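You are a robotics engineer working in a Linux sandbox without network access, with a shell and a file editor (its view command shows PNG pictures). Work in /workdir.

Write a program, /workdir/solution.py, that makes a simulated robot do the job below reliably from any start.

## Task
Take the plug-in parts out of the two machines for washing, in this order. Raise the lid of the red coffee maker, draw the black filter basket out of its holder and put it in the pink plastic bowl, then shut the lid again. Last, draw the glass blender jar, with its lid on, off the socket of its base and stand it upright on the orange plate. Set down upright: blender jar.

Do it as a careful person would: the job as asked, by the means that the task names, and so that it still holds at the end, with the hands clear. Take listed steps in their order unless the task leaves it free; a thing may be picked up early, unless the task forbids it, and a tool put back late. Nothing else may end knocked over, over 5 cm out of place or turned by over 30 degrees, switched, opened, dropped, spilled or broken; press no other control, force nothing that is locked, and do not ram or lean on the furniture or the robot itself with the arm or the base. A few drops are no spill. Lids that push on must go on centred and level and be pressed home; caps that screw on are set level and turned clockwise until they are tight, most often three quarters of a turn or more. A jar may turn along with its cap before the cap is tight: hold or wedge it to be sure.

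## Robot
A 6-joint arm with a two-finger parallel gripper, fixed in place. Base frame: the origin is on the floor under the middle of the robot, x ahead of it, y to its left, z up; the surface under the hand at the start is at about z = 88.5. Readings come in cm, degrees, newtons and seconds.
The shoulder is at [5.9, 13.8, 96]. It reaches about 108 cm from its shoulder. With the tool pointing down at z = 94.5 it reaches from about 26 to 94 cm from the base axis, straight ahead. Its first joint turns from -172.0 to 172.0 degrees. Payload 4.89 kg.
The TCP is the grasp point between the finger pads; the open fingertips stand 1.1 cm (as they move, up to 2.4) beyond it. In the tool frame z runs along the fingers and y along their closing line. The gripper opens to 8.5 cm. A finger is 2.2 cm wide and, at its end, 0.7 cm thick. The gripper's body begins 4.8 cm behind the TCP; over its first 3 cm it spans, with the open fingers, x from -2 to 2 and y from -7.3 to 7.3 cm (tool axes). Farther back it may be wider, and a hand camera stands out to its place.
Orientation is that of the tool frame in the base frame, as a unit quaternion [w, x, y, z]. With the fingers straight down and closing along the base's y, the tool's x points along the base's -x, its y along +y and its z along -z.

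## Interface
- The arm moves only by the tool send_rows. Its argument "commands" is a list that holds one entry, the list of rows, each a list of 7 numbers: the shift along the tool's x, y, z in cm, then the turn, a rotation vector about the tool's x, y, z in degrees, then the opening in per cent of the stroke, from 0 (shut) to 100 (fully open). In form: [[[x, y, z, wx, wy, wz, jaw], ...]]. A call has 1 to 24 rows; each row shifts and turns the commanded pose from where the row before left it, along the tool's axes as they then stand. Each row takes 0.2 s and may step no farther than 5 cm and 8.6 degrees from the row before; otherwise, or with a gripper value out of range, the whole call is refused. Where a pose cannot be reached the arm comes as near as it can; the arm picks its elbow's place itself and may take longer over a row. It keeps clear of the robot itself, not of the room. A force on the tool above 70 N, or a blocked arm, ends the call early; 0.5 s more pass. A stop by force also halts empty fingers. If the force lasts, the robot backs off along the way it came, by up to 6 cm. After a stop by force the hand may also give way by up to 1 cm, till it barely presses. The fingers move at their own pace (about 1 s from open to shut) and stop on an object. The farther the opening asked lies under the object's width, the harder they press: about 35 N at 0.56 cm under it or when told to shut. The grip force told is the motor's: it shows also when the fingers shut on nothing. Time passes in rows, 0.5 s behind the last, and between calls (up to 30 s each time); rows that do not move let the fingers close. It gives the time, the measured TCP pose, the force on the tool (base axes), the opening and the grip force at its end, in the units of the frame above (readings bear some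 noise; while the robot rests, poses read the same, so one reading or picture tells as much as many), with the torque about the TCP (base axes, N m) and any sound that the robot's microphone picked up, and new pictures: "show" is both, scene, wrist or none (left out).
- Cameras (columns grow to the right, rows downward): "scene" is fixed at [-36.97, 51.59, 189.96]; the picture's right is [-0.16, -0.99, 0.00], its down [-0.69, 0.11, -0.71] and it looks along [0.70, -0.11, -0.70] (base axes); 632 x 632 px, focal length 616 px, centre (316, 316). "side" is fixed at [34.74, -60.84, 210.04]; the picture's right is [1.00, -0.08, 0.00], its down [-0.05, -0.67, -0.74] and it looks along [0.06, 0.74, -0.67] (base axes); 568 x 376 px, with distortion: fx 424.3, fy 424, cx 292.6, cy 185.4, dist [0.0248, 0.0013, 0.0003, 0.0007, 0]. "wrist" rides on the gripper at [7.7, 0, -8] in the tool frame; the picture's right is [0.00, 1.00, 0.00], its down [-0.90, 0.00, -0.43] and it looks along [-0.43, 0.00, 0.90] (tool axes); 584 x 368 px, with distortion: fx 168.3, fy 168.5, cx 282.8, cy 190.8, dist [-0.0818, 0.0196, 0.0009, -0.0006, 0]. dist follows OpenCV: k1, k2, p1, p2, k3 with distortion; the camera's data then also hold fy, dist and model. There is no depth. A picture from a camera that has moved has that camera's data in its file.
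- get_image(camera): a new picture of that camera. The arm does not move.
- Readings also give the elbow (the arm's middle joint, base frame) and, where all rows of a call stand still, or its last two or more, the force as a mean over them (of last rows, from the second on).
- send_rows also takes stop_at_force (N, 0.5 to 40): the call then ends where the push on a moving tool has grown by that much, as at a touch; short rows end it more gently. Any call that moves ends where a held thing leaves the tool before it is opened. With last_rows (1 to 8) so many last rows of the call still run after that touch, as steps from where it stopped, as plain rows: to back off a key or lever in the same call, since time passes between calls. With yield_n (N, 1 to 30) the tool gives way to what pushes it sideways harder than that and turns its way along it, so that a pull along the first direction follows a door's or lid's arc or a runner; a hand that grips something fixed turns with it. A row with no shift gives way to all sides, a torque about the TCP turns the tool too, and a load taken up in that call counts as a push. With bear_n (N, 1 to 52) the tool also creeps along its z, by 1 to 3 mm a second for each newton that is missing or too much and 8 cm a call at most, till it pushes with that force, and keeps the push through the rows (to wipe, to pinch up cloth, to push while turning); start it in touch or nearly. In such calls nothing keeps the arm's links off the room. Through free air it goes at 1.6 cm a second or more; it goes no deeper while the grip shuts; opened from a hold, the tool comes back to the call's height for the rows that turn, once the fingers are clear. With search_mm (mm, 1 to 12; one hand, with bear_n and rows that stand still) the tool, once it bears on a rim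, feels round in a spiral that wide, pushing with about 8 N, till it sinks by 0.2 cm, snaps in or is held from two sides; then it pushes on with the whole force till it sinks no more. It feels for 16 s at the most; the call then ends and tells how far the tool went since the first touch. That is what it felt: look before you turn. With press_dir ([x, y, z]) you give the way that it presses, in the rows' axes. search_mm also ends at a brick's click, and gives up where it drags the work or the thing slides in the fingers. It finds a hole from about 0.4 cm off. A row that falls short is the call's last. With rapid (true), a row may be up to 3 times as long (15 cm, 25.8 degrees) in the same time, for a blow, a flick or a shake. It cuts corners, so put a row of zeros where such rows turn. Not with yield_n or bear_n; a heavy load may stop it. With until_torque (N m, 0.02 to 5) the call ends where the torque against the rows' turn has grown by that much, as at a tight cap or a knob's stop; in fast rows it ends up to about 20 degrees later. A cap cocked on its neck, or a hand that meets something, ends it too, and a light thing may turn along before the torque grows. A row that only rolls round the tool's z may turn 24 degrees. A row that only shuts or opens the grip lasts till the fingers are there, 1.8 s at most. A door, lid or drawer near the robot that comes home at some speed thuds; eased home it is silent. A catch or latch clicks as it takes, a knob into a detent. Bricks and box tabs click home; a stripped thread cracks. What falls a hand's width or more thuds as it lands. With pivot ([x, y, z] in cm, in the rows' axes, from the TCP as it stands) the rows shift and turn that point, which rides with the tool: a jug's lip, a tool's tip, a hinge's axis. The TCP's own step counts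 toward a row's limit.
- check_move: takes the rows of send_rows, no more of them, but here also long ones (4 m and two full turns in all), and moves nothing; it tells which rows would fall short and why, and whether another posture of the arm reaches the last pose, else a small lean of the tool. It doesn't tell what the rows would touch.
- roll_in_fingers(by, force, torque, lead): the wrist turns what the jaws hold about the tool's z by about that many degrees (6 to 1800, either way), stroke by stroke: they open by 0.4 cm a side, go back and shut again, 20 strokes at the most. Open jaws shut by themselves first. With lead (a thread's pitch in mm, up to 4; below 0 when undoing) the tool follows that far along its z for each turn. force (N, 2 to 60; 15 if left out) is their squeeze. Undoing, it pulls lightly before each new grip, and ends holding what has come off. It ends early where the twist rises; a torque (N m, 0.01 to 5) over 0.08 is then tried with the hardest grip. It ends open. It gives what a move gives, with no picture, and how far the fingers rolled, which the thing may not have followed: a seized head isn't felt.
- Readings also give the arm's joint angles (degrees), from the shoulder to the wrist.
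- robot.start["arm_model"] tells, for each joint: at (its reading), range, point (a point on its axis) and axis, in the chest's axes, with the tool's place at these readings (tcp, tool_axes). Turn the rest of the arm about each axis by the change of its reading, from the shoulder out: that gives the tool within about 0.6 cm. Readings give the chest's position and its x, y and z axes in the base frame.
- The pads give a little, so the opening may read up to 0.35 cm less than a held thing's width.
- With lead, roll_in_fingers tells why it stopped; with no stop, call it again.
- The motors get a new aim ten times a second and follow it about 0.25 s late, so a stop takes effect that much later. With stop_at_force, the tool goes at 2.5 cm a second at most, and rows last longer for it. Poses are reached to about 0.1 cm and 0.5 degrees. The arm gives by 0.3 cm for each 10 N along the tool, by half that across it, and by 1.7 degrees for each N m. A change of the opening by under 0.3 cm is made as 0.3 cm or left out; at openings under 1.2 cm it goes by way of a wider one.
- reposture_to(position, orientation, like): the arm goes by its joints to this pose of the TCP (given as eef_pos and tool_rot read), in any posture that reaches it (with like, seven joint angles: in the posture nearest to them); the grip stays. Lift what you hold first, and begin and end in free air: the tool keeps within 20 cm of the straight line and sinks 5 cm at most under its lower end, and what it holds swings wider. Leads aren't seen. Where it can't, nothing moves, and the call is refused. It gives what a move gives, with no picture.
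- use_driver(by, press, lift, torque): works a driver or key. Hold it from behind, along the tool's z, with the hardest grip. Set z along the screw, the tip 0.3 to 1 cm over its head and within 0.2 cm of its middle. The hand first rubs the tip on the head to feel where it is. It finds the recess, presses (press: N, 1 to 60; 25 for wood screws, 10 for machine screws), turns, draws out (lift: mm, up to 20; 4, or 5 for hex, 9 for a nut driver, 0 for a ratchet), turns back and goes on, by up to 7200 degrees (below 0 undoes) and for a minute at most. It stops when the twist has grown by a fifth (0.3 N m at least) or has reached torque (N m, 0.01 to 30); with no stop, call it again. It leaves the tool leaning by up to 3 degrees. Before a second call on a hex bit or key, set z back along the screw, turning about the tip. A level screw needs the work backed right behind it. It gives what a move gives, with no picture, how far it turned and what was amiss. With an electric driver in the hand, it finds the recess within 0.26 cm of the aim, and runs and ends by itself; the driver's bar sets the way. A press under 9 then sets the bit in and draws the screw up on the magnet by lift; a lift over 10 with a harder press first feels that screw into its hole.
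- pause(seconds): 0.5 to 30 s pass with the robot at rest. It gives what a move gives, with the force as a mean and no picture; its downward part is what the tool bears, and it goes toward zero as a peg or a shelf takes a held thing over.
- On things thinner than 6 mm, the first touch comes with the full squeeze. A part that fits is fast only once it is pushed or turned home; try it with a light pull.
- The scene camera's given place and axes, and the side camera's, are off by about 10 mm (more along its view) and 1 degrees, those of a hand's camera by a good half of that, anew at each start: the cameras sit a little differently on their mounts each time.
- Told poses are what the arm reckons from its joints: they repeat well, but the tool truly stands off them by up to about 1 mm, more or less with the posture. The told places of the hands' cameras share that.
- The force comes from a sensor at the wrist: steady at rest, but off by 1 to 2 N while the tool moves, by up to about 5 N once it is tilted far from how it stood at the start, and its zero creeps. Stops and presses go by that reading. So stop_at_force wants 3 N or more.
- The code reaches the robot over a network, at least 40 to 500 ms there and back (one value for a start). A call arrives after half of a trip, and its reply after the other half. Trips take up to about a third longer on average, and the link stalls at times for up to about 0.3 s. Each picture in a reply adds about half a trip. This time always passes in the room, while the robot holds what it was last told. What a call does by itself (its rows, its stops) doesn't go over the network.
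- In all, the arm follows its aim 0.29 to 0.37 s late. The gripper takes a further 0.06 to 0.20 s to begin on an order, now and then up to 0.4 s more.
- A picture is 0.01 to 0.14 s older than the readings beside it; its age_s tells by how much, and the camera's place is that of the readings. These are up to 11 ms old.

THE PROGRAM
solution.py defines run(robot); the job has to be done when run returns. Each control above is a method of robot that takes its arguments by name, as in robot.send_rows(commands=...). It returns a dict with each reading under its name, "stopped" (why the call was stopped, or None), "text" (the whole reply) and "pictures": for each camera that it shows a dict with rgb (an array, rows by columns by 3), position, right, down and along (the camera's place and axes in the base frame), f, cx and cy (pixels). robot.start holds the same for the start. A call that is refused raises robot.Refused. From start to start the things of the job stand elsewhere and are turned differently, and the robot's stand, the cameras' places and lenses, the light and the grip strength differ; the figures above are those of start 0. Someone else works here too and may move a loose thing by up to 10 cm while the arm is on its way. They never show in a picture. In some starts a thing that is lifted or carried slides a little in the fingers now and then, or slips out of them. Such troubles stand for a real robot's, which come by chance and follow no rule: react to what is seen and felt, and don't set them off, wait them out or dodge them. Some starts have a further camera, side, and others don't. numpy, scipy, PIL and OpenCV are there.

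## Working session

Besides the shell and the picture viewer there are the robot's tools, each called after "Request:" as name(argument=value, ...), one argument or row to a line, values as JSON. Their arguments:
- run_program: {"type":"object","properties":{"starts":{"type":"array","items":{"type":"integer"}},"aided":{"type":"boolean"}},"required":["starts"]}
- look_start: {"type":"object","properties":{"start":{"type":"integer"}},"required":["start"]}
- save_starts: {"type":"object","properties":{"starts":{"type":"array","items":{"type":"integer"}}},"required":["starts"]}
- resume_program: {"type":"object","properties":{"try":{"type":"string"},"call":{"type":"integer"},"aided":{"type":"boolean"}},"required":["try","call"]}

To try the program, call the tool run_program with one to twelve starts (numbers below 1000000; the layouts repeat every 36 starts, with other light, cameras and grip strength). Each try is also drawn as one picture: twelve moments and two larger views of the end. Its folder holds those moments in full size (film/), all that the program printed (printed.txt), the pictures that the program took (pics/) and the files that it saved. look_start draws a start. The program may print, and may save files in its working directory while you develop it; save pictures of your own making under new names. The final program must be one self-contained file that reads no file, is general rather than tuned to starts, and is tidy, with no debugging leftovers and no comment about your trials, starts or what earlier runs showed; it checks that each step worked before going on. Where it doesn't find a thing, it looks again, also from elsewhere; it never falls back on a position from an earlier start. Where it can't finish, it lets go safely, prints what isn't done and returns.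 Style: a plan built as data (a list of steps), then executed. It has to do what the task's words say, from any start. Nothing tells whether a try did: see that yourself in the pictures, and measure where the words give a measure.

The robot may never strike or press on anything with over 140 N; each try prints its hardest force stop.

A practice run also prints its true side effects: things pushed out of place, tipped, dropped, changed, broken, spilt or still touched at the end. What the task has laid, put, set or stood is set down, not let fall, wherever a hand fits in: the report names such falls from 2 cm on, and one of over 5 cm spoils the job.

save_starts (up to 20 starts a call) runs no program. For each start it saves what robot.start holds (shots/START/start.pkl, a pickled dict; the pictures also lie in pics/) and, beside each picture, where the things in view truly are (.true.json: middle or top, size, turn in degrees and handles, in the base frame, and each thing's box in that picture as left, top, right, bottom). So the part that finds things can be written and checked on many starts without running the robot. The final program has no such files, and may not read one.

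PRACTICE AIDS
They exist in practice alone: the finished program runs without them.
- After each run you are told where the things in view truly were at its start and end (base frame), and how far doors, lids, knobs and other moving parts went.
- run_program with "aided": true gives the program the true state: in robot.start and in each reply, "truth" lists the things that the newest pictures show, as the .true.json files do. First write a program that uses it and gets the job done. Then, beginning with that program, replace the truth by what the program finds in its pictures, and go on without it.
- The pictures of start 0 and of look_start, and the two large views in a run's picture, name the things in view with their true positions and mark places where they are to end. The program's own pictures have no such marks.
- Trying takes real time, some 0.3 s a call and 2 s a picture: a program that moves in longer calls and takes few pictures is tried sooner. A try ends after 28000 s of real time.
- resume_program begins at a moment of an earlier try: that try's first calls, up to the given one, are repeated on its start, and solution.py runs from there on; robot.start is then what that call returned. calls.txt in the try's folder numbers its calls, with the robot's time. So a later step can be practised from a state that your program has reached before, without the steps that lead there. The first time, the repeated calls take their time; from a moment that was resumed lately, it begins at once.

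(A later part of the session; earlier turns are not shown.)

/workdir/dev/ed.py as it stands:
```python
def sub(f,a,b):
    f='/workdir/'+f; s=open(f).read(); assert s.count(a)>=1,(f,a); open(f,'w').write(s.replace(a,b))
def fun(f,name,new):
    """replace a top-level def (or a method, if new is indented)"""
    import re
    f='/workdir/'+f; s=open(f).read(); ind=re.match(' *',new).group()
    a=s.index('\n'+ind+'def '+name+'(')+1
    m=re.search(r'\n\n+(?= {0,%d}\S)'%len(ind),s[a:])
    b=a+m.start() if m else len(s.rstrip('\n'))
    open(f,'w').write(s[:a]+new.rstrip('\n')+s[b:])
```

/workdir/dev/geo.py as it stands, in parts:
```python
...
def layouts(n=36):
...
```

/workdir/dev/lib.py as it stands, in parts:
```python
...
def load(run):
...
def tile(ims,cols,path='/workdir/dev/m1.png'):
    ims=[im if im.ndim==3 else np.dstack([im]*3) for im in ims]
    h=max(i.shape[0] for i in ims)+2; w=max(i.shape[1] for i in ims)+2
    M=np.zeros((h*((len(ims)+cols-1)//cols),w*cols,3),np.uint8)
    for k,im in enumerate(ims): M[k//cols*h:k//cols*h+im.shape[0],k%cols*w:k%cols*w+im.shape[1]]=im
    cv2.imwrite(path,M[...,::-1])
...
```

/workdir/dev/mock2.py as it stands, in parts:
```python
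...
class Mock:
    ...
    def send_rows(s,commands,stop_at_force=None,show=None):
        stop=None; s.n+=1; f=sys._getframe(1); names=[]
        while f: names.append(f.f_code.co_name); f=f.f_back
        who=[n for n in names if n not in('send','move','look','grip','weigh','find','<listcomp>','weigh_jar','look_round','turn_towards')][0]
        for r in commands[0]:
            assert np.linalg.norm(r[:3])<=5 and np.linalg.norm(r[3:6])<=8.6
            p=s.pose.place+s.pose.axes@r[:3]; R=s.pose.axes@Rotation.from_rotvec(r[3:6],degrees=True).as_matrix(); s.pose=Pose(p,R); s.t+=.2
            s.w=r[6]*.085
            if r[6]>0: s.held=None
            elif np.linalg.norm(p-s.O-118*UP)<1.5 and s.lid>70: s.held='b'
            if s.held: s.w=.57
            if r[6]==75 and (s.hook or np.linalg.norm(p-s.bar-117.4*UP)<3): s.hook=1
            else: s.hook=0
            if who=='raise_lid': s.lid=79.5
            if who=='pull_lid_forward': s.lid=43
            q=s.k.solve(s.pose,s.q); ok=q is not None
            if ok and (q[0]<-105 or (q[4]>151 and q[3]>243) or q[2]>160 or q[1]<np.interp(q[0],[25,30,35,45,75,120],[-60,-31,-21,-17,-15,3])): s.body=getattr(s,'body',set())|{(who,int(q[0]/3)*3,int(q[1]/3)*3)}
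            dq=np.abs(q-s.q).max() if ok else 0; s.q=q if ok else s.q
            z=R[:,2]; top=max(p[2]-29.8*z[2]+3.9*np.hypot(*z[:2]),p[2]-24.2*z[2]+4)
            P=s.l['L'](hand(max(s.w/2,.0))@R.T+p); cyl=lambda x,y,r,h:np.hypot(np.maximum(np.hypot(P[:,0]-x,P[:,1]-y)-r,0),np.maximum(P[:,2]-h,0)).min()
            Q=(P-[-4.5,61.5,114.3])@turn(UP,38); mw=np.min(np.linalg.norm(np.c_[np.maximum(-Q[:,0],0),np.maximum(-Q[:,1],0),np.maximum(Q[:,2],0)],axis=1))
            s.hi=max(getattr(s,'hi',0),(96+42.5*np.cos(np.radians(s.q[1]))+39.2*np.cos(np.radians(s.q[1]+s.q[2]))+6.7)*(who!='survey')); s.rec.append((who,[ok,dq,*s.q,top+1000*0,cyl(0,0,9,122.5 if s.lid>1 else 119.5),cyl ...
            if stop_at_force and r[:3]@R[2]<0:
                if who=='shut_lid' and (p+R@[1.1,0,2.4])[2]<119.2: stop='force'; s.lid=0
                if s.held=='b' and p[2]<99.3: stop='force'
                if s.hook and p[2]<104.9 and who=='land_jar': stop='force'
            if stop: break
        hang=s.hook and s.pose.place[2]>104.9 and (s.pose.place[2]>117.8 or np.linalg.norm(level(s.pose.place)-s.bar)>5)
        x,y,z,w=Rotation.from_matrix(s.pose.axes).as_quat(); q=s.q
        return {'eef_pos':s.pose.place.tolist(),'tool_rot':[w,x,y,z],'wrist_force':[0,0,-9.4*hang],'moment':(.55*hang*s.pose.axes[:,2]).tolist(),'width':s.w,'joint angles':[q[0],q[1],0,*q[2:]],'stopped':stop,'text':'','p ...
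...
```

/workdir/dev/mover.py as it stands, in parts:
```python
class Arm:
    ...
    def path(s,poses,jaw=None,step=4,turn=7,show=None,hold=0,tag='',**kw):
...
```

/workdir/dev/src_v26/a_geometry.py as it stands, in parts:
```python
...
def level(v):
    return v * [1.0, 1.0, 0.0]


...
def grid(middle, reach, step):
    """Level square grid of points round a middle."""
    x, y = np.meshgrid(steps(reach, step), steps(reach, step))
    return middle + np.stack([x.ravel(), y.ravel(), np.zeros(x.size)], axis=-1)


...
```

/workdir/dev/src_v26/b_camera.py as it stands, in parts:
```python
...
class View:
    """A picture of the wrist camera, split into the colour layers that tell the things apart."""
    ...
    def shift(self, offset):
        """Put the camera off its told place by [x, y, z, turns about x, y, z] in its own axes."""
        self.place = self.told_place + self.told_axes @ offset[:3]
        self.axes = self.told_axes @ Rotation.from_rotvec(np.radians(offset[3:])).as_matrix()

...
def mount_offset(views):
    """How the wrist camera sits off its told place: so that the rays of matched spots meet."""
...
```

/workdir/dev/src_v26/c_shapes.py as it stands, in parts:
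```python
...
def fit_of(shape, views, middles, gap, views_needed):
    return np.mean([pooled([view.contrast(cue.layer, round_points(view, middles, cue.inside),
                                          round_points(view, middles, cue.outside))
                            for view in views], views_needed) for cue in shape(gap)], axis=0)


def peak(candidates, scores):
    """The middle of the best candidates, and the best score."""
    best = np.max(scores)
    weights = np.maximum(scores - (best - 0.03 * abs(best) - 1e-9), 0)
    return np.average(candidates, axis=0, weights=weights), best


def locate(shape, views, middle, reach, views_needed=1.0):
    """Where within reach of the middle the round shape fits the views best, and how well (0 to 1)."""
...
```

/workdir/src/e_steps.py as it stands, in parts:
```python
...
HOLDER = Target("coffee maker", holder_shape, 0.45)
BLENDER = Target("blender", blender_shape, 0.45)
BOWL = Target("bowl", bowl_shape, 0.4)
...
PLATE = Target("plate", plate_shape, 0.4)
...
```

Request:
run_program(
  starts=[74,75,3636,3674,65],
)

```text
start 74: the program ran to its end; ended at 238 s after 113 calls; force stops 0; side effects: none; picture: runs/031_start74/film.png
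truly, at the start (base frame, cm): coffee maker lid middle [73.4, 47.7, 120.2], turned to 8.8 degrees (shut 0.0, open 82.0); filter basket middle [71.4, 45.2, 113.0], turned -39.0 degrees; plastic bowl middle [39.5, 13.2, 91.8], turned -20.0 degrees; blender jar middle [39.7, 85.3, 113.8], turned 153.0 degrees; plastic plate middle [18.7, 41.5, 89.5], turned -45.0 degrees
truly, at the end (base frame, cm): coffee maker lid middle [73.2, 47.6, 118.7], turned to -0.0 degrees (shut 0.0, open 82.0); filter basket middle [39.5, 13.0, 94.1], turned 2.0 degrees; plastic bowl middle [39.6, 13.1, 91.8], turned -22.0 degrees; blender jar middle [18.1, 43.0, 101.0], turned 134.0 degrees; plastic plate middle [18.7, 41.5, 89.5], turned -45.0 degrees; blender lid middle [19.4, 41.6, 113.6], turned -46.0 degrees; blender rotor middle [19.4, 41.7, 92.7], turned to 0.0 degrees (shut 0.0, open 360.0); coffee carafe middle [68.2, 45.9, 99.6], turned 167.0 degrees; moka pot top middle [58.7, 66.1, 102.9], turned 15.0 degrees; coffee maker switch middle [64.2, 40.0, 90.3], slid to -0.0 (shut 0.0, open 0.3); moka pot middle [56.8, 65.5, 92.5], turned 15.0 degrees
truly, parts that move: coffee maker lid turns from 0 (shut) to 82 (open) degrees: 8.8 at the start, -0 to 79.2 on the way, -0 at the end; coffee maker switch slides from 0 (shut) to 3 (open) mm: -0 at the start, -0 to -0 on the way, -0 at the end; squeezer arm turns from 0 (shut) to 130 (open) degrees: 0 at the start, 0 to 0 on the way, 0 at the end; cutlery chest upper drawer slides from 0 (shut) to 380 (open) mm: 0 at the start, 0 to 0 on the way, 0 at the end; microwave power dial turns from 0 (shut) to 140 (open) degrees: 0 at the start, 0 to 0 on the way, 0 at the end; microwave time dial turns from 0 (shut) to 240 (open)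 degrees: -0 at the start, -0 to -0 on the way, -0 at the end; blender rotor turns from 0 (shut) to 360 (open) degrees: 0 at the start, 0 to 0 on the way, 0 at the end; blender dial turns from 0 (shut) to 120 (open) degrees: 0 at the start, 0 to 0 on the way, 0 at the end
Done: bring the hand down to the counter
Done: find the machines, the bowl and the plate
Done: measure the coffee maker
Done: raise the coffee maker's lid
Done: put the filter basket in the bowl
Done: shut the coffee maker's lid
Done: stand the blender jar on the plate

start 75: the program ran to its end; ended at 263 s after 113 calls; force stops 0; side effects: none; picture: runs/031_start75/film.png
truly, at the start (base frame, cm): coffee maker lid middle [77.0, 44.1, 120.2], turned to 8.8 degrees (shut 0.0, open 82.0); filter basket middle [74.9, 41.7, 113.0], turned -39.0 degrees; plastic bowl middle [54.0, 11.0, 91.8], turned -103.0 degrees; blender jar middle [43.3, 81.8, 113.8], turned 153.0 degrees; plastic plate middle [21.6, 55.2, 89.5], turned -5.0 degrees; crockery cupboard middle door middle [47.2, 27.8, 178.5], turned to 70.0 degrees (shut 0.0, open 100.0); coffee cup middle [43.1, 68.3, 158.8], turned -54.0 degrees
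truly, at the end (base frame, cm): coffee maker lid middle [76.8, 44.0, 118.7], turned to -0.0 degrees (shut 0.0, open 82.0); filter basket middle [54.0, 11.1, 94.1], turned -39.0 degrees; plastic bowl middle [54.0, 11.1, 91.8], turned -103.0 degrees; blender jar middle [20.0, 56.2, 101.0], turned 156.0 degrees; plastic plate middle [21.6, 55.2, 89.5], turned -5.0 degrees; blender lid middle [21.7, 55.5, 113.6], turned -24.0 degrees; blender rotor middle [21.7, 55.5, 92.7], turned to 0.0 degrees (shut 0.0, open 360.0); moka pot top middle [62.3, 62.5, 102.9], turned 15.0 degrees; coffee carafe middle [71.8, 42.3, 99.6], turned 167.0 degrees; blender dial middle [41.5, 74.2, 94.9], turned to 0.0 degrees (shut 0.0, open 120.0); moka pot middle [60.3, 62.0, 92.5], turned 15.0 degrees; microwave power dial middle [22.9, 79.7, 106.3], turned to 0.0 degrees (shut 0.0, open 140.0); coffee maker switch middle [67.7, 36.3, 90.3], slid to -0.0 (shut 0.0, open 0.3)
truly, parts that move: coffee maker lid turns from 0 (shut) to 82 (open) degrees: 8.8 at the start, -0 to 79 on the way, -0 at the end; crockery cupboard middle door turns from 0 (shut) to 100 (open) degrees: 70 at the start, 70 to 70 on the way, 70 at the end; coffee maker switch slides from 0 (shut) to 3 (open) mm: -0 at the start, -0 to -0 on the way, -0 at the end; squeezer arm turns from 0 (shut) to 130 (open) degrees: 0 at the start, 0 to 0 on the way, 0 at the end; sandwich maker lid turns from 0 (shut) to 100 (open) degrees: -0 at the start, -0 to -0 on the way, -0 at the end; cutlery chest upper drawer slides from 0 (shut) to 380 (open) mm: 0 at the start, 0 to 0 on the way, 0 at the end; microwave power dial turns from 0 (shut) to 140 (open) degrees: 0 at the start, 0 to 0 on the way, 0 at the end; microwave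 time dial turns from 0 (shut) to 240 (open) degrees: -0 at the start, -0 to -0 on the way, -0 at the end
Done: bring the hand down to the counter
Done: find the machines, the bowl and the plate
Done: measure the coffee maker
Done: raise the coffee maker's lid
Done: put the filter basket in the bowl
Done: shut the coffee maker's lid
Done: stand the blender jar on the plate

start 3636: the program ran to its end; ended at 271 s after 113 calls; force stops 0; side effects: none; picture: runs/031_start3636/film.png
truly, at the start (base frame, cm): coffee maker lid middle [73.4, 54.7, 120.2], turned to 8.8 degrees (shut 0.0, open 82.0); filter basket middle [71.4, 52.3, 113.0], turned -39.0 degrees; plastic bowl middle [56.7, 11.6, 91.8], turned -127.0 degrees; blender jar middle [39.7, 92.4, 113.8], turned 153.0 degrees; plastic plate middle [17.0, 51.8, 89.5], turned -154.0 degrees; crockery cupboard middle door middle [43.7, 38.5, 178.5], turned to 70.0 degrees (shut 0.0, open 100.0)
truly, at the end (base frame, cm): coffee maker lid middle [73.3, 54.7, 118.7], turned to -0.0 degrees (shut 0.0, open 82.0); filter basket middle [56.6, 11.5, 94.1], turned -37.0 degrees; plastic bowl middle [56.7, 11.6, 91.8], turned -127.0 degrees; blender jar middle [15.3, 52.8, 101.0], turned 157.0 degrees; plastic plate middle [17.0, 51.8, 89.5], turned -154.0 degrees; blender lid middle [17.0, 52.1, 113.6], turned -23.0 degrees; blender rotor middle [17.0, 52.1, 92.7], turned to 0.0 degrees (shut 0.0, open 360.0); coffee carafe middle [68.3, 53.1, 99.6], turned 166.0 degrees; coffee maker switch middle [64.2, 47.2, 90.3], slid to -0.0 (shut 0.0, open 0.3); moka pot top middle [58.7, 73.1, 102.9], turned 15.0 degrees
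truly, parts that move: coffee maker lid turns from 0 (shut) to 82 (open) degrees: 8.8 at the start, -0 to 79.2 on the way, -0 at the end; crockery cupboard middle door turns from 0 (shut) to 100 (open) degrees: 70 at the start, 70 to 70 on the way, 70 at the end; coffee maker switch slides from 0 (shut) to 3 (open) mm: -0 at the start, -0 to -0 on the way, -0 at the end; squeezer arm turns from 0 (shut) to 130 (open) degrees: 0 at the start, 0 to 0 on the way, 0 at the end; cutlery chest upper drawer slides from 0 (shut) to 380 (open) mm: 0 at the start, 0 to 0 on the way, 0 at the end; sandwich maker switch slides from 0 (shut) to 3 (open) mm: -0 at the start, -0 to -0 on the way, -0 at the end; sandwich maker lid turns from 0 (shut) to 100 (open) degrees: -0 at the start, -0 to -0 on the way, -0 at the end; microwave power dial turns from 0 (shut) to 140 (open) degrees: 0 at the start, 0 to 0 on the way, 0 at the end
Done: bring the hand down to the counter
Done: find the machines, the bowl and the plate
Done: measure the coffee maker
Done: raise the coffee maker's lid
Done: put the filter basket in the bowl
Done: shut the coffee maker's lid
Done: stand the blender jar on the plate

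start 3674: the program ran to its end; ended at 268 s after 113 calls; force stops 0; side effects: none; picture: runs/031_start3674/film.png
truly, at the start (base frame, cm): coffee maker lid middle [73.4, 47.7, 120.2], turned to 8.8 degrees (shut 0.0, open 82.0); filter basket middle [71.4, 45.2, 113.0], turned -39.0 degrees; plastic bowl middle [39.5, 13.2, 91.8], turned -20.0 degrees; blender jar middle [39.7, 85.3, 113.8], turned 153.0 degrees; plastic plate middle [18.7, 41.5, 89.5], turned -45.0 degrees; crockery cupboard middle door middle [43.7, 31.4, 178.5], turned to 70.0 degrees (shut 0.0, open 100.0)
truly, at the end (base frame, cm): coffee maker lid middle [73.2, 47.5, 118.7], turned to -0.0 degrees (shut 0.0, open 82.0); filter basket middle [39.6, 13.3, 94.1], turned 1.0 degrees; plastic bowl middle [39.6, 13.3, 91.8], turned -19.0 degrees; blender jar middle [18.0, 43.1, 101.0], turned 133.0 degrees; plastic plate middle [18.7, 41.5, 89.5], turned -45.0 degrees; blender lid middle [19.3, 41.7, 113.6], turned -47.0 degrees; blender rotor middle [19.3, 41.7, 92.7], turned to 0.0 degrees (shut 0.0, open 360.0); coffee carafe middle [68.2, 45.9, 99.6], turned 167.0 degrees; moka pot top middle [58.7, 66.1, 102.9], turned 15.0 degrees; coffee maker switch middle [64.2, 39.9, 90.3], slid to -0.0 (shut 0.0, open 0.3); moka pot middle [56.8, 65.5, 92.5], turned 15.0 degrees
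truly, parts that move: coffee maker lid turns from 0 (shut) to 82 (open) degrees: 8.8 at the start, -0 to 78.1 on the way, -0 at the end; crockery cupboard middle door turns from 0 (shut) to 100 (open) degrees: 70 at the start, 70 to 70 on the way, 70 at the end; coffee maker switch slides from 0 (shut) to 3 (open) mm: -0 at the start, -0 to -0 on the way, -0 at the end; squeezer arm turns from 0 (shut) to 130 (open) degrees: 0 at the start, 0 to 0 on the way, 0 at the end; cutlery chest upper drawer slides from 0 (shut) to 380 (open) mm: 0 at the start, 0 to 0 on the way, 0 at the end; microwave power dial turns from 0 (shut) to 140 (open) degrees: 0 at the start, 0 to 0 on the way, 0 at the end; microwave time dial turns from 0 (shut) to 240 (open) degrees: -0 at the start, -0 to -0 on the way, -0 at the end; blender rotor turns from 0 (shut) to 360 (open) degrees: 0 at the start, 0 to 0 on the way, 0 at the end
Done: bring the hand down to the counter
Done: find the machines, the bowl and the plate
Done: measure the coffee maker
Done: raise the coffee maker's lid
Done: put the filter basket in the bowl
Done: shut the coffee maker's lid
Done: stand the blender jar on the plate

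start 65: the program ran to its end; ended at 246 s after 115 calls; force stops 0; side effects: none; picture: runs/031_start65/film.png
truly, at the start (base frame, cm): coffee maker lid middle [80.6, -23.2, 120.2], turned to 8.8 degrees (shut 0.0, open 82.0); filter basket middle [77.5, -23.5, 113.0], turned -84.0 degrees; plastic bowl middle [36.5, -32.5, 91.8], turned 168.0 degrees; blender jar middle [83.4, 27.3, 113.8], turned 108.0 degrees; plastic plate middle [44.7, 1.1, 89.5], turned 31.0 degrees; coffee cup middle [73.8, 17.8, 158.8], turned -99.0 degrees; crockery cupboard middle door middle [48.1, -13.7, 178.5], turned to 70.0 degrees (shut 0.0, open 100.0)
truly, at the end (base frame, cm): coffee maker lid middle [80.4, -23.2, 118.7], turned to -0.0 degrees (shut 0.0, open 82.0); filter basket middle [36.6, -32.5, 94.1], turned -83.0 degrees; plastic bowl middle [36.6, -32.5, 91.8], turned 168.0 degrees; blender jar middle [45.7, 3.1, 101.0], turned 60.0 degrees; plastic plate middle [44.7, 1.1, 89.5], turned 31.0 degrees; blender lid middle [44.8, 1.6, 113.6], turned -120.0 degrees; coffee carafe middle [75.7, -20.8, 99.6], turned 122.0 degrees; blender rotor middle [44.8, 1.5, 92.7], turned to 0.0 degrees (shut 0.0, open 360.0); coffee maker switch middle [68.6, -22.2, 90.3], slid to -0.0 (shut 0.0, open 0.3); coffee maker middle [79.6, -23.3, 103.3], turned -83.0 degrees; moka pot top middle [83.2, 0.2, 102.9], turned -30.0 degrees
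truly, parts that move: coffee maker lid turns from 0 (shut) to 82 (open) degrees: 8.8 at the start, -0 to 78.9 on the way, -0 at the end; crockery cupboard middle door turns from 0 (shut) to 100 (open) degrees: 70 at the start, 70 to 70 on the way, 70 at the end; microwave power dial turns from 0 (shut) to 140 (open) degrees: 0 at the start, 0 to 0 on the way, 0 at the end; microwave time dial turns from 0 (shut) to 240 (open) degrees: -0 at the start, -0 to -0 on the way, -0 at the end; blender rotor turns from 0 (shut) to 360 (open) degrees: 0 at the start, 0 to 0 on the way, 0 at the end; blender dial turns from 0 (shut) to 120 (open) degrees: 0 at the start, 0 to 0 on the way, 0 at the end; microwave start button slides from 0 (shut) to 3 (open) mm: -0 at the start, -0 to -0 on the way, -0 at the end; microwave door turns from 0 (shut) to 95 (open) degrees: 0 at the start, 0 to 0 on the way, 0 at the end
Done: bring the hand down to the counter
Done: find the machines, the bowl and the plate
Done: measure the coffee maker
Done: raise the coffee maker's lid
Done: put the filter basket in the bowl
Done: shut the coffee maker's lid
Done: stand the blender jar on the plate
```

```bash
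cd /workdir; cat > /tmp/c.py <<'EOF'
import json,glob,os
for r in ('028_start65','028_start70','028_start81','028_start92'):
    print(r,end=': ')
    for f in sorted(glob.glob(f'/workdir/runs/{r}/pics/*wrist.json')):
        d=json.load(open(f)); print(os.path.basename(f)[:3],[round(x) for x in d['position']],end=' ')
    print()
EOF
python /tmp/c.py; awk '{printf "%s:%s ",$1,$2}' runs/028_start65/calls.txt | cut -c600-; echo; tail -62 runs/031_start65/trace.txt | cut -c1-170 | grep -v TRUE | tail -42
```

```text
028_start65: 000 [29, 11, 155] 005 [38, 27, 129] 007 [47, 0, 130] 010 [38, -27, 129] 012 [40, -11, 125] 015 [40, 11, 125] 018 [25, 27, 125] 020 [44, 14, 127] 023 [45, -14, 127] 025 [23, -29, 124] 029 [52, -2, 128] 031 [45, -28, 128] 034 [46, -13, 128] 037 [53, -26, 123] 045 [56, -26, 130] 050 [66, -25, 126] 060 [32, -34, 125] 063 [31, -26, 114] 074 [34, -30, 128] 077 [56, -26, 129] 088 [56, -26, 130] 097 [56, -26, 129] 100 [46, 1, 129] 104 [63, 3, 130] 106 [56, 14, 130] 109 [54, 27, 130] 113 [60, 32, 118] 115 [66, 34, 118] 130 [45, 18, 108] 139 [45, 18, 105] 144 [34, 20, 116] 147 [47, 17, 108] 154 [46, 17, 106] 163 [43, -15, 128] 
028_start70: 000 [22, -26, 155] 005 [38, -27, 129] 007 [48, 0, 130] 010 [38, 27, 129] 012 [36, 19, 125] 015 [36, -19, 125] 019 [50, 4, 128] 021 [45, -21, 128] 024 [45, -8, 128] 026 [53, -16, 123] 034 [56, -16, 130] 039 [66, -15, 126] 055 [66, -15, 126] 064 [35, -26, 125] 068 [31, -19, 114] 078 [39, -24, 128] 082 [56, -16, 129] 092 [56, -16, 129] 101 [56, -16, 130] 104 [44, 19, 126] 108 [66, 11, 130] 110 [57, 21, 130] 112 [54, 33, 129] 116 [60, 41, 118] 119 [66, 44, 118] 134 [43, 36, 108] 141 [43, 36, 105] 150 [48, 5, 126] 
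028_start81: 000 [43, 16, 131] 004 [38, 26, 130] 007 [47, 0, 130] 010 [38, -27, 130] 012 [40, -11, 125] 015 [40, 11, 125] 019 [36, -22, 128] 021 [16, -36, 128] 024 [26, -39, 128] 027 [22, -53, 123] 035 [25, -55, 129] 040 [33, -61, 126] 056 [33, -61, 126] 066 [18, -46, 126] 069 [22, -56, 115] 080 [12, -42, 126] 083 [25, -55, 129] 093 [25, -55, 129] 102 [25, -55, 130] 105 [38, -25, 129] 109 [50, -39, 130] 111 [52, -26, 130] 114 [60, -16, 130] 117 [69, -17, 118] 120 [74, -19, 118] 135 [45, -10, 108] 142 [45, -10, 105] 151 [25, -35, 128] 
028_start92: 000 [31, -5, 155] 005 [38, -27, 130] 007 [47, 0, 129] 010 [38, 27, 130] 013 [36, 19, 125] 015 [36, -19, 125] 019 [23, -29, 125] 021 [45, -14, 127] 024 [45, 14, 127] 027 [25, 27, 125] 032 [37, -21, 128] 035 [17, -45, 128] 037 [28, -36, 128] 040 [26, -49, 123] 048 [29, -51, 130] 053 [36, -58, 126] 063 [21, -46, 125] 066 [28, -50, 114] 077 [16, -40, 127] 080 [29, -51, 129] 090 [28, -51, 129] 099 [29, -51, 130] 103 [45, -15, 126] 106 [54, -37, 129] 108 [56, -24, 130] 111 [63, -13, 130] 115 [72, -13, 118] 117 [78, -16, 118] 132 [57, -3, 108] 137 [57, -3, 105] 146 [37, -28, 126] 
74:170.3 75:171.3 76:173.7 77:175.8 78:176.8 79:179.0 80:180.9 81:181.9 82:183.7 83:184.7 84:186.4 85:187.4 86:198.4 87:200.2 88:201.1 89:202.6 90:203.5 91:204.7 92:207.7 93:209.2 94:210.6 95:211.9 96:214.7 97:216.9 98:218.2 99:220.5 100:223.2 101:227.8 102:230.5 103:231.5 104:232.9 105:236.8 106:238.1 107:239.1 108:240.4 109:241.5 110:242.8 111:243.8 112:246.4 113:248.5 114:250.6 115:251.6 116:253.7 117:256.5 118:257.5 119:258.9 120:262.2 121:263.6 122:264.5 123:265.9 124:266.8 125:269.0 126:270.6 127:273.9 128:277.5 129:279.9 130:283.9 131:286.1 132:287.1 

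      = locate blender_shape ([84.10 25.42 0.00] 0.93)
      = mount_offset  [0.41 0.37 0.98 0.22 0.29 -1.11]
      = locate blender_shape ([84.14 25.42 0.00] 0.94)
      = handle_side  (108.70 0.87)
82 182s move<hook_jar<move_jar p[66.08 25.91 123.39] F[1.8 -0.2 0.7] M[-0.02 0.12 0.13] w2.55 q[5 6 116 202 74 84]   
83 183s move<look<hook_jar p[70.68 27.74 117.41] F[1.1 -0.7 0.3] M[0.0 0.05 0.14] w2.55 q[7 17 112 209 76 85]   
84 184s look<hook_jar<move_jar p[70.69 27.73 117.39] F[1.24 -0.69 0.45] M[0.0 0.04 0.12] w2.55 q[7 17 112 209 76 85]   
85 185s move<look<hook_jar p[76.33 29.92 117.41] F[1.3 0.2 0.6] M[-0.03 0.08 0.04] w2.55 q[9 24 102 205 78 85]   
86 186s look<hook_jar<move_jar p[76.34 29.92 117.42] F[1.23 -0.23 0.66] M[-0.02 0.08 0.1] w2.55 q[9 24 102 205 78 85]   
87 188s move<hook_jar<move_jar p[77.29 30.31 117.41] F[1.5 -0.6 0.2] M[-0.01 0.04 0.15] w2.55 q[9 25 100 205 78 84]   
88 190s move<hook_jar<move_jar p[81.18 31.94 117.45] F[1.4 -0.9 0.8] M[-0.01 0.13 0.18] w2.55 q[10 30 92 202 78 85] feel5  
89 192s grip<hook_jar<move_jar p[81.18 31.93 117.45] F[1.51 -1.05 0.7] M[-0.01 0.15 0.19] w6.35 q[10 30 92 202 78 85]   
90 193s move<hook_jar<move_jar p[81.96 32.25 117.42] F[0.9 -0.9 0.6] M[0.0 0.08 0.16] w6.35 q[10 31 90 202 79 85] feel6  
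91 195s weigh<draw_jar<move_jar p[81.96 32.24 117.41] F[1.27 -0.82 0.65] M[-0.02 0.12 0.16] w6.35 q[10 31 90 202 79 85]   
92 198s move<draw_jar<move_jar p[82.02 32.21 117.58] F[0.8 -0.3 -8.0] M[0.54 0.24 0.08] w6.27 q[10 31 90 201 79 81] feel25  
93 200s move<draw_jar<move_jar p[81.91 32.19 120.38] F[1.5 -0.5 -9.1] M[0.52 0.34 0.15] w6.31 q[10 29 89 197 78 80] feel25  
94 201s weigh<weigh_jar<draw_jar p[81.89 32.18 120.4] F[1.38 -0.46 -8.9] M[0.51 0.36 0.16] w6.31 q[10 29 89 197 78 80]   
95 203s move<draw_jar<move_jar p[78.81 30.98 122.01] F[2.0 -0.2 -8.8] M[0.47 0.42 0.13] w6.31 q[10 30 94 216 78 83]   
96 206s move<draw_jar<move_jar p[64.88 25.45 121.91] F[2.6 0.0 -8.6] M[0.45 0.43 0.14] w6.31 q[5 12 120 225 73 83]   
97 210s move<lower_jar<move_jar p[45.72 8.9 116.62] F[2.6 0.5 -8.4] M[0.7 -0.08 -0.27] w6.31 q[19 4 142 241 138 80]   
98 213s move<lower_jar<move_jar p[48.75 7.11 107.91] F[2.3 -0.4 -9.0] M[0.62 -0.18 -0.12] w6.35 q[12 9 146 233 130 91]   
99 214s look<plate_is_under_jar<lower_jar p[48.75 7.14 107.88] F[2.36 -0.21 -8.98] M[0.6 -0.2 -0.14] w6.35 q[12 9 146 233 130 91]   
      = locate plate_shape ([44.84 0.71 0.00] 0.86)
100 216s weigh<weigh_jar<land_jar p[48.75 7.14 107.88] F[2.36 -0.26 -8.98] M[0.6 -0.18 -0.14] w6.35 q[12 9 146 233 130 91]   
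101 219s move<land_jar<lower_jar p[48.73 7.14 105.46] F[2.6 -0.7 -8.5] M[0.53 -0.19 -0.12] w6.27 q[12 15 147 240 130 91] feel5 stopped in row 13: the force on the tool ch
102 220s weigh<land_jar<lower_jar p[48.72 7.13 105.46] F[2.41 -0.25 -7.59] M[0.51 -0.18 -0.15] w6.27 q[12 15 147 239 130 91]   
103 221s move<land_jar<lower_jar p[48.71 7.17 105.43] F[1.8 0.9 -3.4] M[0.45 -0.11 -0.15] w6.27 q[12 15 147 240 130 90]   
104 223s weigh<land_jar<lower_jar p[48.71 7.16 105.42] F[1.93 0.97 -2.97] M[0.38 -0.14 -0.14] w6.27 q[12 15 147 240 130 90]   
105 224s move<land_jar<lower_jar p[48.69 7.25 105.31] F[2.6 2.6 1.1] M[0.28 -0.22 -0.17] w6.23 q[13 16 147 240 130 90]   
106 225s weigh<land_jar<lower_jar p[48.69 7.24 105.29] F[2.45 2.32 0.89] M[0.27 -0.23 -0.13] w6.23 q[12 16 147 240 130 90]   
107 226s look<plate_is_under_jar<lower_jar p[48.7 7.23 105.27] F[2.57 2.28 0.72] M[0.26 -0.26 -0.16] w6.23 q[12 16 147 240 130 90]   
      = locate plate_shape ([44.91 0.70 0.00] 0.81)
108 228s move<leave_handle<move_jar p[48.2 7.35 105.04] F[2.0 1.0 -2.3] M[0.01 0.02 -0.13] w6.27 q[13 15 148 239 131 95] feel6  
109 230s grip<slide_out_of_handle<leave_handle p[48.15 7.36 105.07] F[2.73 0.71 0.26] M[0.08 0.1 -0.15] w2.58 q[13 15 148 239 131 95]   
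110 233s move<slide_out_of_handle<leave_handle p[43.71 9.66 105.06] F[2.1 0.5 -0.5] M[0.0 -0.03 -0.21] w2.58 q[22 13 151 238 139 98] feel4  
111 237s move<slide_out_of_handle<leave_handle p[46.4 15.04 109.07] F[2.4 -0.9 0.3] M[0.09 0.07 -0.07] w2.58 q[29 10 140 222 146 102] feel5  
112 239s move<rise_beside_jar<move_jar p[55.28 10.32 124.92] F[1.4 0.2 0.0] M[0.01 0.04 -0.12] w2.58 q[13 -12 118 164 127 107]   
113 243s move<turn_towards<jar_is_on_plate p[62.03 0.97 123.56] F[0.4 -0.8 -1.3] M[0.11 -0.11 0.05] w8.51 q[-19 -13 107 136 76 -15]   
114 245s move<look<jar_is_on_plate p[50.62 -17.66 120.53] F[0.2 -0.2 -0.6] M[0.04 0.04 0.01] w8.51 q[-38 -4 84 81 90 -16]   
115 246s look<jar_is_on_plate p[50.63 -17.67 120.53] F[0.3 -0.32 -0.69] M[0.07 0.04 0.0] w8.51 q[-38 -3 84 81 90 -16]   
      = locate standing_jar_shape ([44.84 1.05 0.00] 0.62)
      = locate plate_shape ([45.00 0.92 0.00] 0.79)
```

```bash
cd /workdir; cat > /tmp/c.py <<'EOF'
from lib import *
import json
from PIL import Image
def views(r):
    V={}
    for f in sorted(glob.glob(f'/workdir/runs/{r}/pics/*wrist.json'))[1:]:
        d=json.load(open(f)); d['rgb']=np.array(Image.open(f[:-4]+'png').convert('RGB')); V[int(os.path.basename(f)[:3])]=View(d)
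    return V
for r in ('028_start92','028_start65'):
    V=views(r); L=list(V.values())
    for n in (5,9):
        off=mount_offset(L[:n])
        print(r,n,off,[(t.name,*locate(t.shape,L[:n],np.array([36.,0,0]),90,k)) for t,k in ((HOLDER, 1.5), (BLENDER, 1.5), (BOWL, 0.7), (PLATE, 0.7))])
off=mount_offset([v for k,v in V.items() if k<=109][-20:]); print(off)
for v in V.values(): v.shift(off)
for k in (100,130,139,144,147,154): print(k,locate(plate_shape,[V[k]],np.array([44.7,1.1,0]),14,.2))
tile([V[k].rgb for k in (130,139,147,154)],2)
EOF
dev/py /tmp/c.py
```

```text
028_start92 5 [ 0.33  0.53 -0.27 -0.27  0.3  -0.18] [('coffee maker', array([ 45.76, -52.55,   0.  ]), np.float64(0.723248459043957)), ('blender', array([ 85.6 , -34.85,   0.  ]), np.float64(0.9342285292489189)), ('bowl', array([ 36.  , -68.99,   0.  ]), np.float64(0.10398056772020128)), ('plate', array([ 56.56, -19.11,   0.  ]), np.float64(0.9800616370307075))]
028_start92 9 [ 0.22  0.4  -0.82 -0.18  0.37 -0.17] [('coffee maker', array([ 45.34, -52.59,   0.  ]), np.float64(0.6292611800488972)), ('blender', array([ 84.57, -34.42,   0.  ]), np.float64(0.9508708209407573)), ('bowl', array([ 19.02, -49.79,   0.  ]), np.float64(1.0)), ('plate', array([ 56.39, -19.53,   0.  ]), np.float64(0.9177765756283166))]
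028_start65 5 [ 0.39 -0.7   0.44  0.07  0.28 -1.11] [('coffee maker', array([ 76.27, -23.45,   0.  ]), np.float64(0.8531910479068756)), ('blender', array([73.86, 20.93,  0.  ]), np.float64(0.4315622812793368)), ('bowl', array([ 36.09, -31.52,   0.  ]), np.float64(0.9996362262301974)), ('plate', array([44.51,  1.79,  0.  ]), np.float64(0.8104418312631002))]
028_start65 9 [ 0.48  0.34  1.    0.18  0.26 -1.14] [('coffee maker', array([ 77.3, -23.7,   0. ]), np.float64(0.8760320319504034)), ('blender', array([84.08, 25.47,  0.  ]), np.float64(0.9777972208819137)), ('bowl', array([ 36.69, -32.58,   0.  ]), np.float64(0.9917356703016493)), ('plate', array([45.01,  1.15,  0.  ]), np.float64(0.8874252319335938))]
[ 0.41  0.31  0.95  0.22  0.29 -1.12]
100 (array([45. ,  1.2,  0. ]), np.float64(0.9714387257893881))
130 (array([44.9,  0.8,  0. ]), np.float64(0.9581608242458768))
139 (array([44.83,  1.13,  0.  ]), np.float64(0.7308390935262045))
144 (array([44.89,  1.17,  0.  ]), np.float64(0.6138051986694336))
147 (array([44.74,  0.7 ,  0.  ]), np.float64(0.7148487302992079))
154 (array([44.85,  0.6 ,  0.  ]), np.float64(0.691256046295166))
```

View /workdir/dev/m1.png

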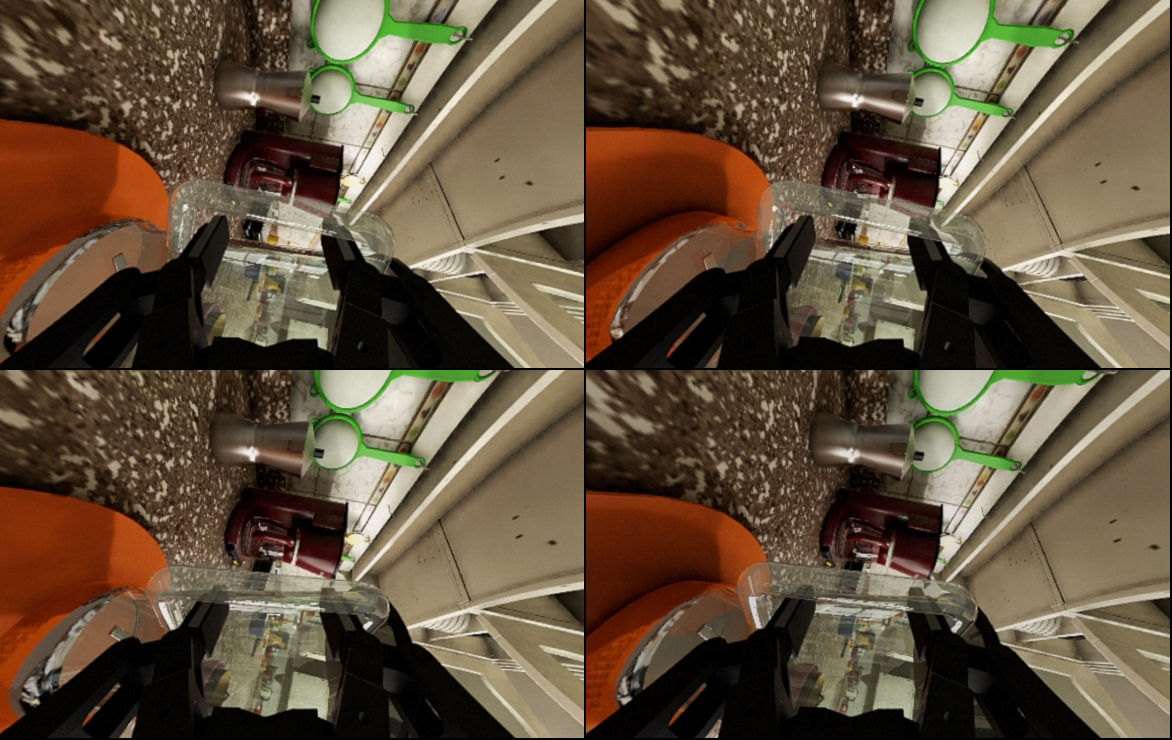

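```bash
cd /workdir; cat > dev/loc_test.py <<'EOF'
from lib import *
import json,re
from PIL import Image
from geo import layouts
from multiprocessing import Pool
Ls=layouts()
def views(r):
    V={}
    for f in sorted(glob.glob(f'{r}/pics/*wrist.json'))[1:]:
        d=json.load(open(f)); d['rgb']=np.array(Image.open(f[:-4]+'png').convert('RGB')); V[int(os.path.basename(f)[:3])]=View(d)
    return V
def locate2(shape, views, middle, reach, views_needed=1.0):
    def fits(middles, gap):
        return fit_of(shape, views, middles, gap, views_needed)
    middles = grid(level(np.asarray(middle, float)), reach, 2.0)
    likely = middles[np.argsort(-fits(middles, 2.0))[:60]]
    middles = np.vstack([grid(likely[0], 6.0, 0.5), *(grid(place, 1.0, 0.5) for place in likely[1:])])
    middles = grid(middles[np.argmax(fits(middles, 1.0))], 1.0, 0.1)
    middle, _ = peak(middles, fits(middles, 0.35))
    return middle, fits(middle[None], 1.0)[0]
def one(r):
    s=int(re.findall(r'start(\d+)',r)[0]); l=Ls[s%36]; V=views(r); L=list(V.values())
    if len(L)<20: return ''
    T={HOLDER:l['O'],BLENDER:l['W'](6.5,49,0),BOWL:level(np.array(l['th']['plastic bowl']['centre'])),PLATE:level(np.array(l['th']['plastic plate']['centre']))}
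    mount_offset(L[:5]); out=r[-12:]
    for t,k in ((HOLDER, 1.5), (BLENDER, 1.5), (BOWL, 0.7), (PLATE, 0.7)):
        a=[f(t.shape,L[:5],np.array([36.,0,0]),90,k) for f in (locate,locate2)]
        e=[np.linalg.norm(x[0]-T[t]) for x in a]
        if max(e)>2.5 or min(x[1] for x in a)<.6: out+=' | %s %.1f/%.2f -> %.1f/%.2f'%(t.name[:6],e[0],a[0][1],e[1],a[1][1])
    off=mount_offset([v for v in L if v.told_place[2]>122][-21:-1]); rng=np.random.default_rng(0)
    for v in L: v.shift(off)
    for v in [v for v in L if v.told_place[2]<110]:
        res=[]
        for f in (locate,locate2):
            a=[f(plate_shape,[v],T[PLATE]+[*rng.uniform(-1,1,2),0],14,.2) for _ in range(12)]
            res.append((sum(np.linalg.norm(x[0]-T[PLATE])>1.5 or x[1]<.4 for x in a),round(min(x[1] for x in a),2)))
        if res[0][0] or res[1][0]: out+=' | under z%.0f %s'%(v.told_place[2],str([(int(a),float(b)) for a,b in res]))
    return out if '|' in out else ''
if __name__=='__main__':
    with Pool(2) as p:
        for o in p.imap(one,sorted(sum((glob.glob(f'/workdir/runs/{n}_*') for n in ('025','027','028','031')),[]))):
            if o: print(o,flush=True)
EOF
export OMP_NUM_THREADS=1 OPENBLAS_NUM_THREADS=1; time dev/py loc_test.py
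```

```text
/025_start56 | coffee 11.0/0.64 -> 11.0/0.64
/025_start59 | under z108 [(1, 0.25), (0, 0.44)]
/027_start38 | blende 4.5/0.65 -> 4.5/0.65 | plate 55.7/0.34 -> 55.7/0.34 | under z108 [(10, 0.5), (10, 0.44)]
/027_start45 | coffee 13.6/0.57 -> 13.6/0.57 | bowl 3.9/0.53 -> 3.9/0.53 | under z108 [(12, 0.23), (12, 0.25)]
/027_start47 | under z108 [(12, 0.34), (12, 0.15)]
/028_start65 | blende 11.1/0.43 -> 1.8/0.40 | under z105 [(3, 0.62), (0, 0.72)]
/028_start67 | bowl 0.4/0.51 -> 0.4/0.51
/028_start69 | blende 2.8/0.81 -> 2.8/0.81
/028_start81 | coffee 13.3/0.62 -> 13.3/0.62 | bowl 4.2/0.51 -> 4.2/0.51
/028_start92 | coffee 11.8/0.72 -> 11.8/0.72 | bowl 25.5/0.10 -> 25.5/0.10
31_start3636 | blende 4.0/0.66 -> 4.0/0.66
real	3m37.963s
user	6m58.782s
sys	0m10.281s
```

```bash
cd /workdir; cat > /tmp/e4.py <<'EOF'
from ed import *
fun('src/c_shapes.py','locate','''def locate(shape, views, middle, reach, views_needed=1.0):
    """Where within reach of the middle the round shape fits the views best, and how well (0 to 1)."""
    def fits(middles, gap):
        return fit_of(shape, views, middles, gap, views_needed)

    middles = grid(level(np.asarray(middle, float)), reach, 2.0)
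    best, *runners_up = middles[np.argsort(-fits(middles, 2.0))[:60]]
    middles = np.vstack([grid(best, 6.0, 0.5), *(grid(place, 1.0, 0.5) for place in runners_up)])
    middles = grid(middles[np.argmax(fits(middles, 1.0))], 1.0, 0.1)
    middle, _ = peak(middles, fits(middles, 0.35))
    return middle, fits(middle[None], 1.0)[0]
''')
EOF
dev/py /tmp/e4.py; dev/py mock2.py | head -6; dev/build.sh final; cp solution.py dev/final_v32.py; awk 'length>120' solution.py | wc -l; grep -n -i "truth\|debug\|trial\|pickle\|open(\|start [0-9]\|earlier\|practice" solution.py; sed -n '/^def come_down/,/^def look_round/p' solution.py; tail -52 solution.py
```

```text
0 hi 174.9141666091552 [ 39.5  -7.   91.5  96.9  86.2 -16.7]
1 hi 153.1201672324455 [-15.2  -5.4  87.9  88.9  88.1 -16.6]
2 hi 153.1135718203633 [ 34.2  -4.5  86.1  84.9  89.  -16.4]
3 hi 153.12132370383247 [ 35.9  -8.   94.1 102.7  84.9 -16.6]
4 hi 153.10937587790983 [-22.6  -7.9  93.7 101.7  85.1 -16.7]
5 hi 174.9190394828044 [-31.7  -3.5  84.3  80.8  90.  -16.2]
1183 solution.py
0
def come_down(job):
    """Sink between the cupboard doors, moving out only to stay off the robot's body, and swing to the front."""
    arm = job.arm
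    outward = unit(level(arm.pose.place - arm.linkage.foot))
    for z in np.linspace(arm.pose.place[2], 120, 5)[1:]:
        options = {out: Pose(arm.at_height(z).place + out * outward, arm.pose.axes) for out in range(9)}
        arm.move(options[min(options, key=lambda out: arm.strain(options[out]) + out)], jaw=OPEN)
    arm.move(*arm.waist_turn(-80, 10))
    arm.move(job.near_base(job.bearing_of(arm.pose.place), 48, 122, 35))


def is_under_cupboards(job):
    return job.arm.pose.place[2] < 124


def survey(job):
    """Sweep the counter with the wrist camera, and more widely for what is still missing."""
    arm = job.arm
    way = 1 if job.bearing_of(arm.pose.place) < 0 else -1
    # azimuth, radius, z, pitch, roll
    sweeps = [[(-40, 52, 133, 64, 0), (0, 52, 133, 64, 0), (40, 52, 133, 64, 0),
               (25, 44, 120, 20, 35), (-25, 44, 120, 20, -35)],
              [(-60, 51, 120, 22, 0), (-20, 52, 129, 55, 0), (20, 52, 129, 55, 0), (60, 51, 120, 22, 0)],
              [(60, 57, 130, 64, 0), (0, 44, 120, 10, 0), (-60, 57, 130, 64, 0)]]
    for sweep in sweeps:
        for azimuth, *lookout in sweep:
            arm.look(*job.swing_to(way * azimuth, *lookout))
        arm.calibrate()
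        for target, views_needed in ((HOLDER, 1.5), (BLENDER, 1.5), (BOWL, 0.7), (PLATE, 0.7)):
            job.spot(target, arm.views, arm.linkage.foot + 30 * heading(0), 90, views_needed)
        if all_found(job):
            return


def all_found(job):
    return all(target in job.places for target in (HOLDER, BLENDER, BOWL, PLATE))


def look_round(job, target, asides, distance, z, pitch):
# ---------------------------------------------------------------- the plan

Step = namedtuple("Step", "name act worked tries")

PLAN = [
    Step("bring the hand down to the counter", come_down, is_under_cupboards, 2),
    Step("find the machines, the bowl and the plate", survey, all_found, 2),
    Step("measure the coffee maker", measure_coffee_maker, is_measured, 2),
    Step("raise the coffee maker's lid", raise_lid, lid_is_up, 3),
    Step("put the filter basket in the bowl", move_basket, basket_is_in_bowl, 5),
    Step("shut the coffee maker's lid", shut_lid, lid_is_shut, 3),
    Step("stand the blender jar on the plate", move_jar, jar_is_on_plate, 4),
]


def free_hand(job):
    """Set down and let go of what is still held, then back away; tells whether the hand is free."""
    arm = job.arm
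    for _ in range(3):
        with suppress(Trouble, arm.robot.Refused):
            if job.let_go:
                job.let_go(job)
            if arm.pose.place[2] < LOOKOUT_Z:
                arm.move(arm.shifted(-3 * arm.pose.axes[:, 2]), step=1, feel=6)
                arm.move(arm.at_height(LOOKOUT_Z + 3), step=1.5, feel=6)
            arm.move(*arm.waist_turn(WAIST_LIMIT, np.inf), step=1.5, feel=6)
            break
    return job.let_go is None


def carry_out(job, step):
    """Try a step until its check passes; tells whether it did."""
    for _ in range(step.tries):
        try:
            step.act(job)
            if step.worked(job):
                return True
            print(f"{step.name}: the check shows that it did not work")
        except (Trouble, job.arm.robot.Refused) as trouble:
            print(f"{step.name}: {trouble}")
            if not free_hand(job):
                break
    return False


def run(robot):
    job = Job(robot)
    for number, step in enumerate(PLAN):
        if not carry_out(job, step):
            print("Not done: " + "; ".join(left.name for left in PLAN[number:]))
            return
        print(f"Done: {step.name}")
```

```bash
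cd /workdir; sed -i "s/(who!='survey')/(who!='come_down')/" dev/mock2.py; dev/py mock2.py | head -5 | cut -c1-200; cmp solution.py dev/final_v32.py && echo same
```

```text
calls 111 t 107.80000000000099
                       dq, q1 q2 q3 q4 q5 q6 ranges, top, hand: cm/blender/moka/microwave; links: corner/microwave/bowl/counter
             come_down  14  -79..17    -25..12     45..111    40..121    76..90    -75..17   173.9 [ 8.8 17.1 10.1 27.4  7.6 36.9 30.2 38.8]
                survey   7  -74..14    -29..-14   104..116   103..152    63..83    -56..14   151.4 [ 9.  23.9 19.6 23.8 17.7 44.  30.4 39.3]
  measure_coffee_maker  14 -105..41    -25..9      89..113   104..162    40..110   -61..16   150.2 [ 5.4 21.9 22.3 24.1 19.6 44.4 24.5 33.3]
same
```

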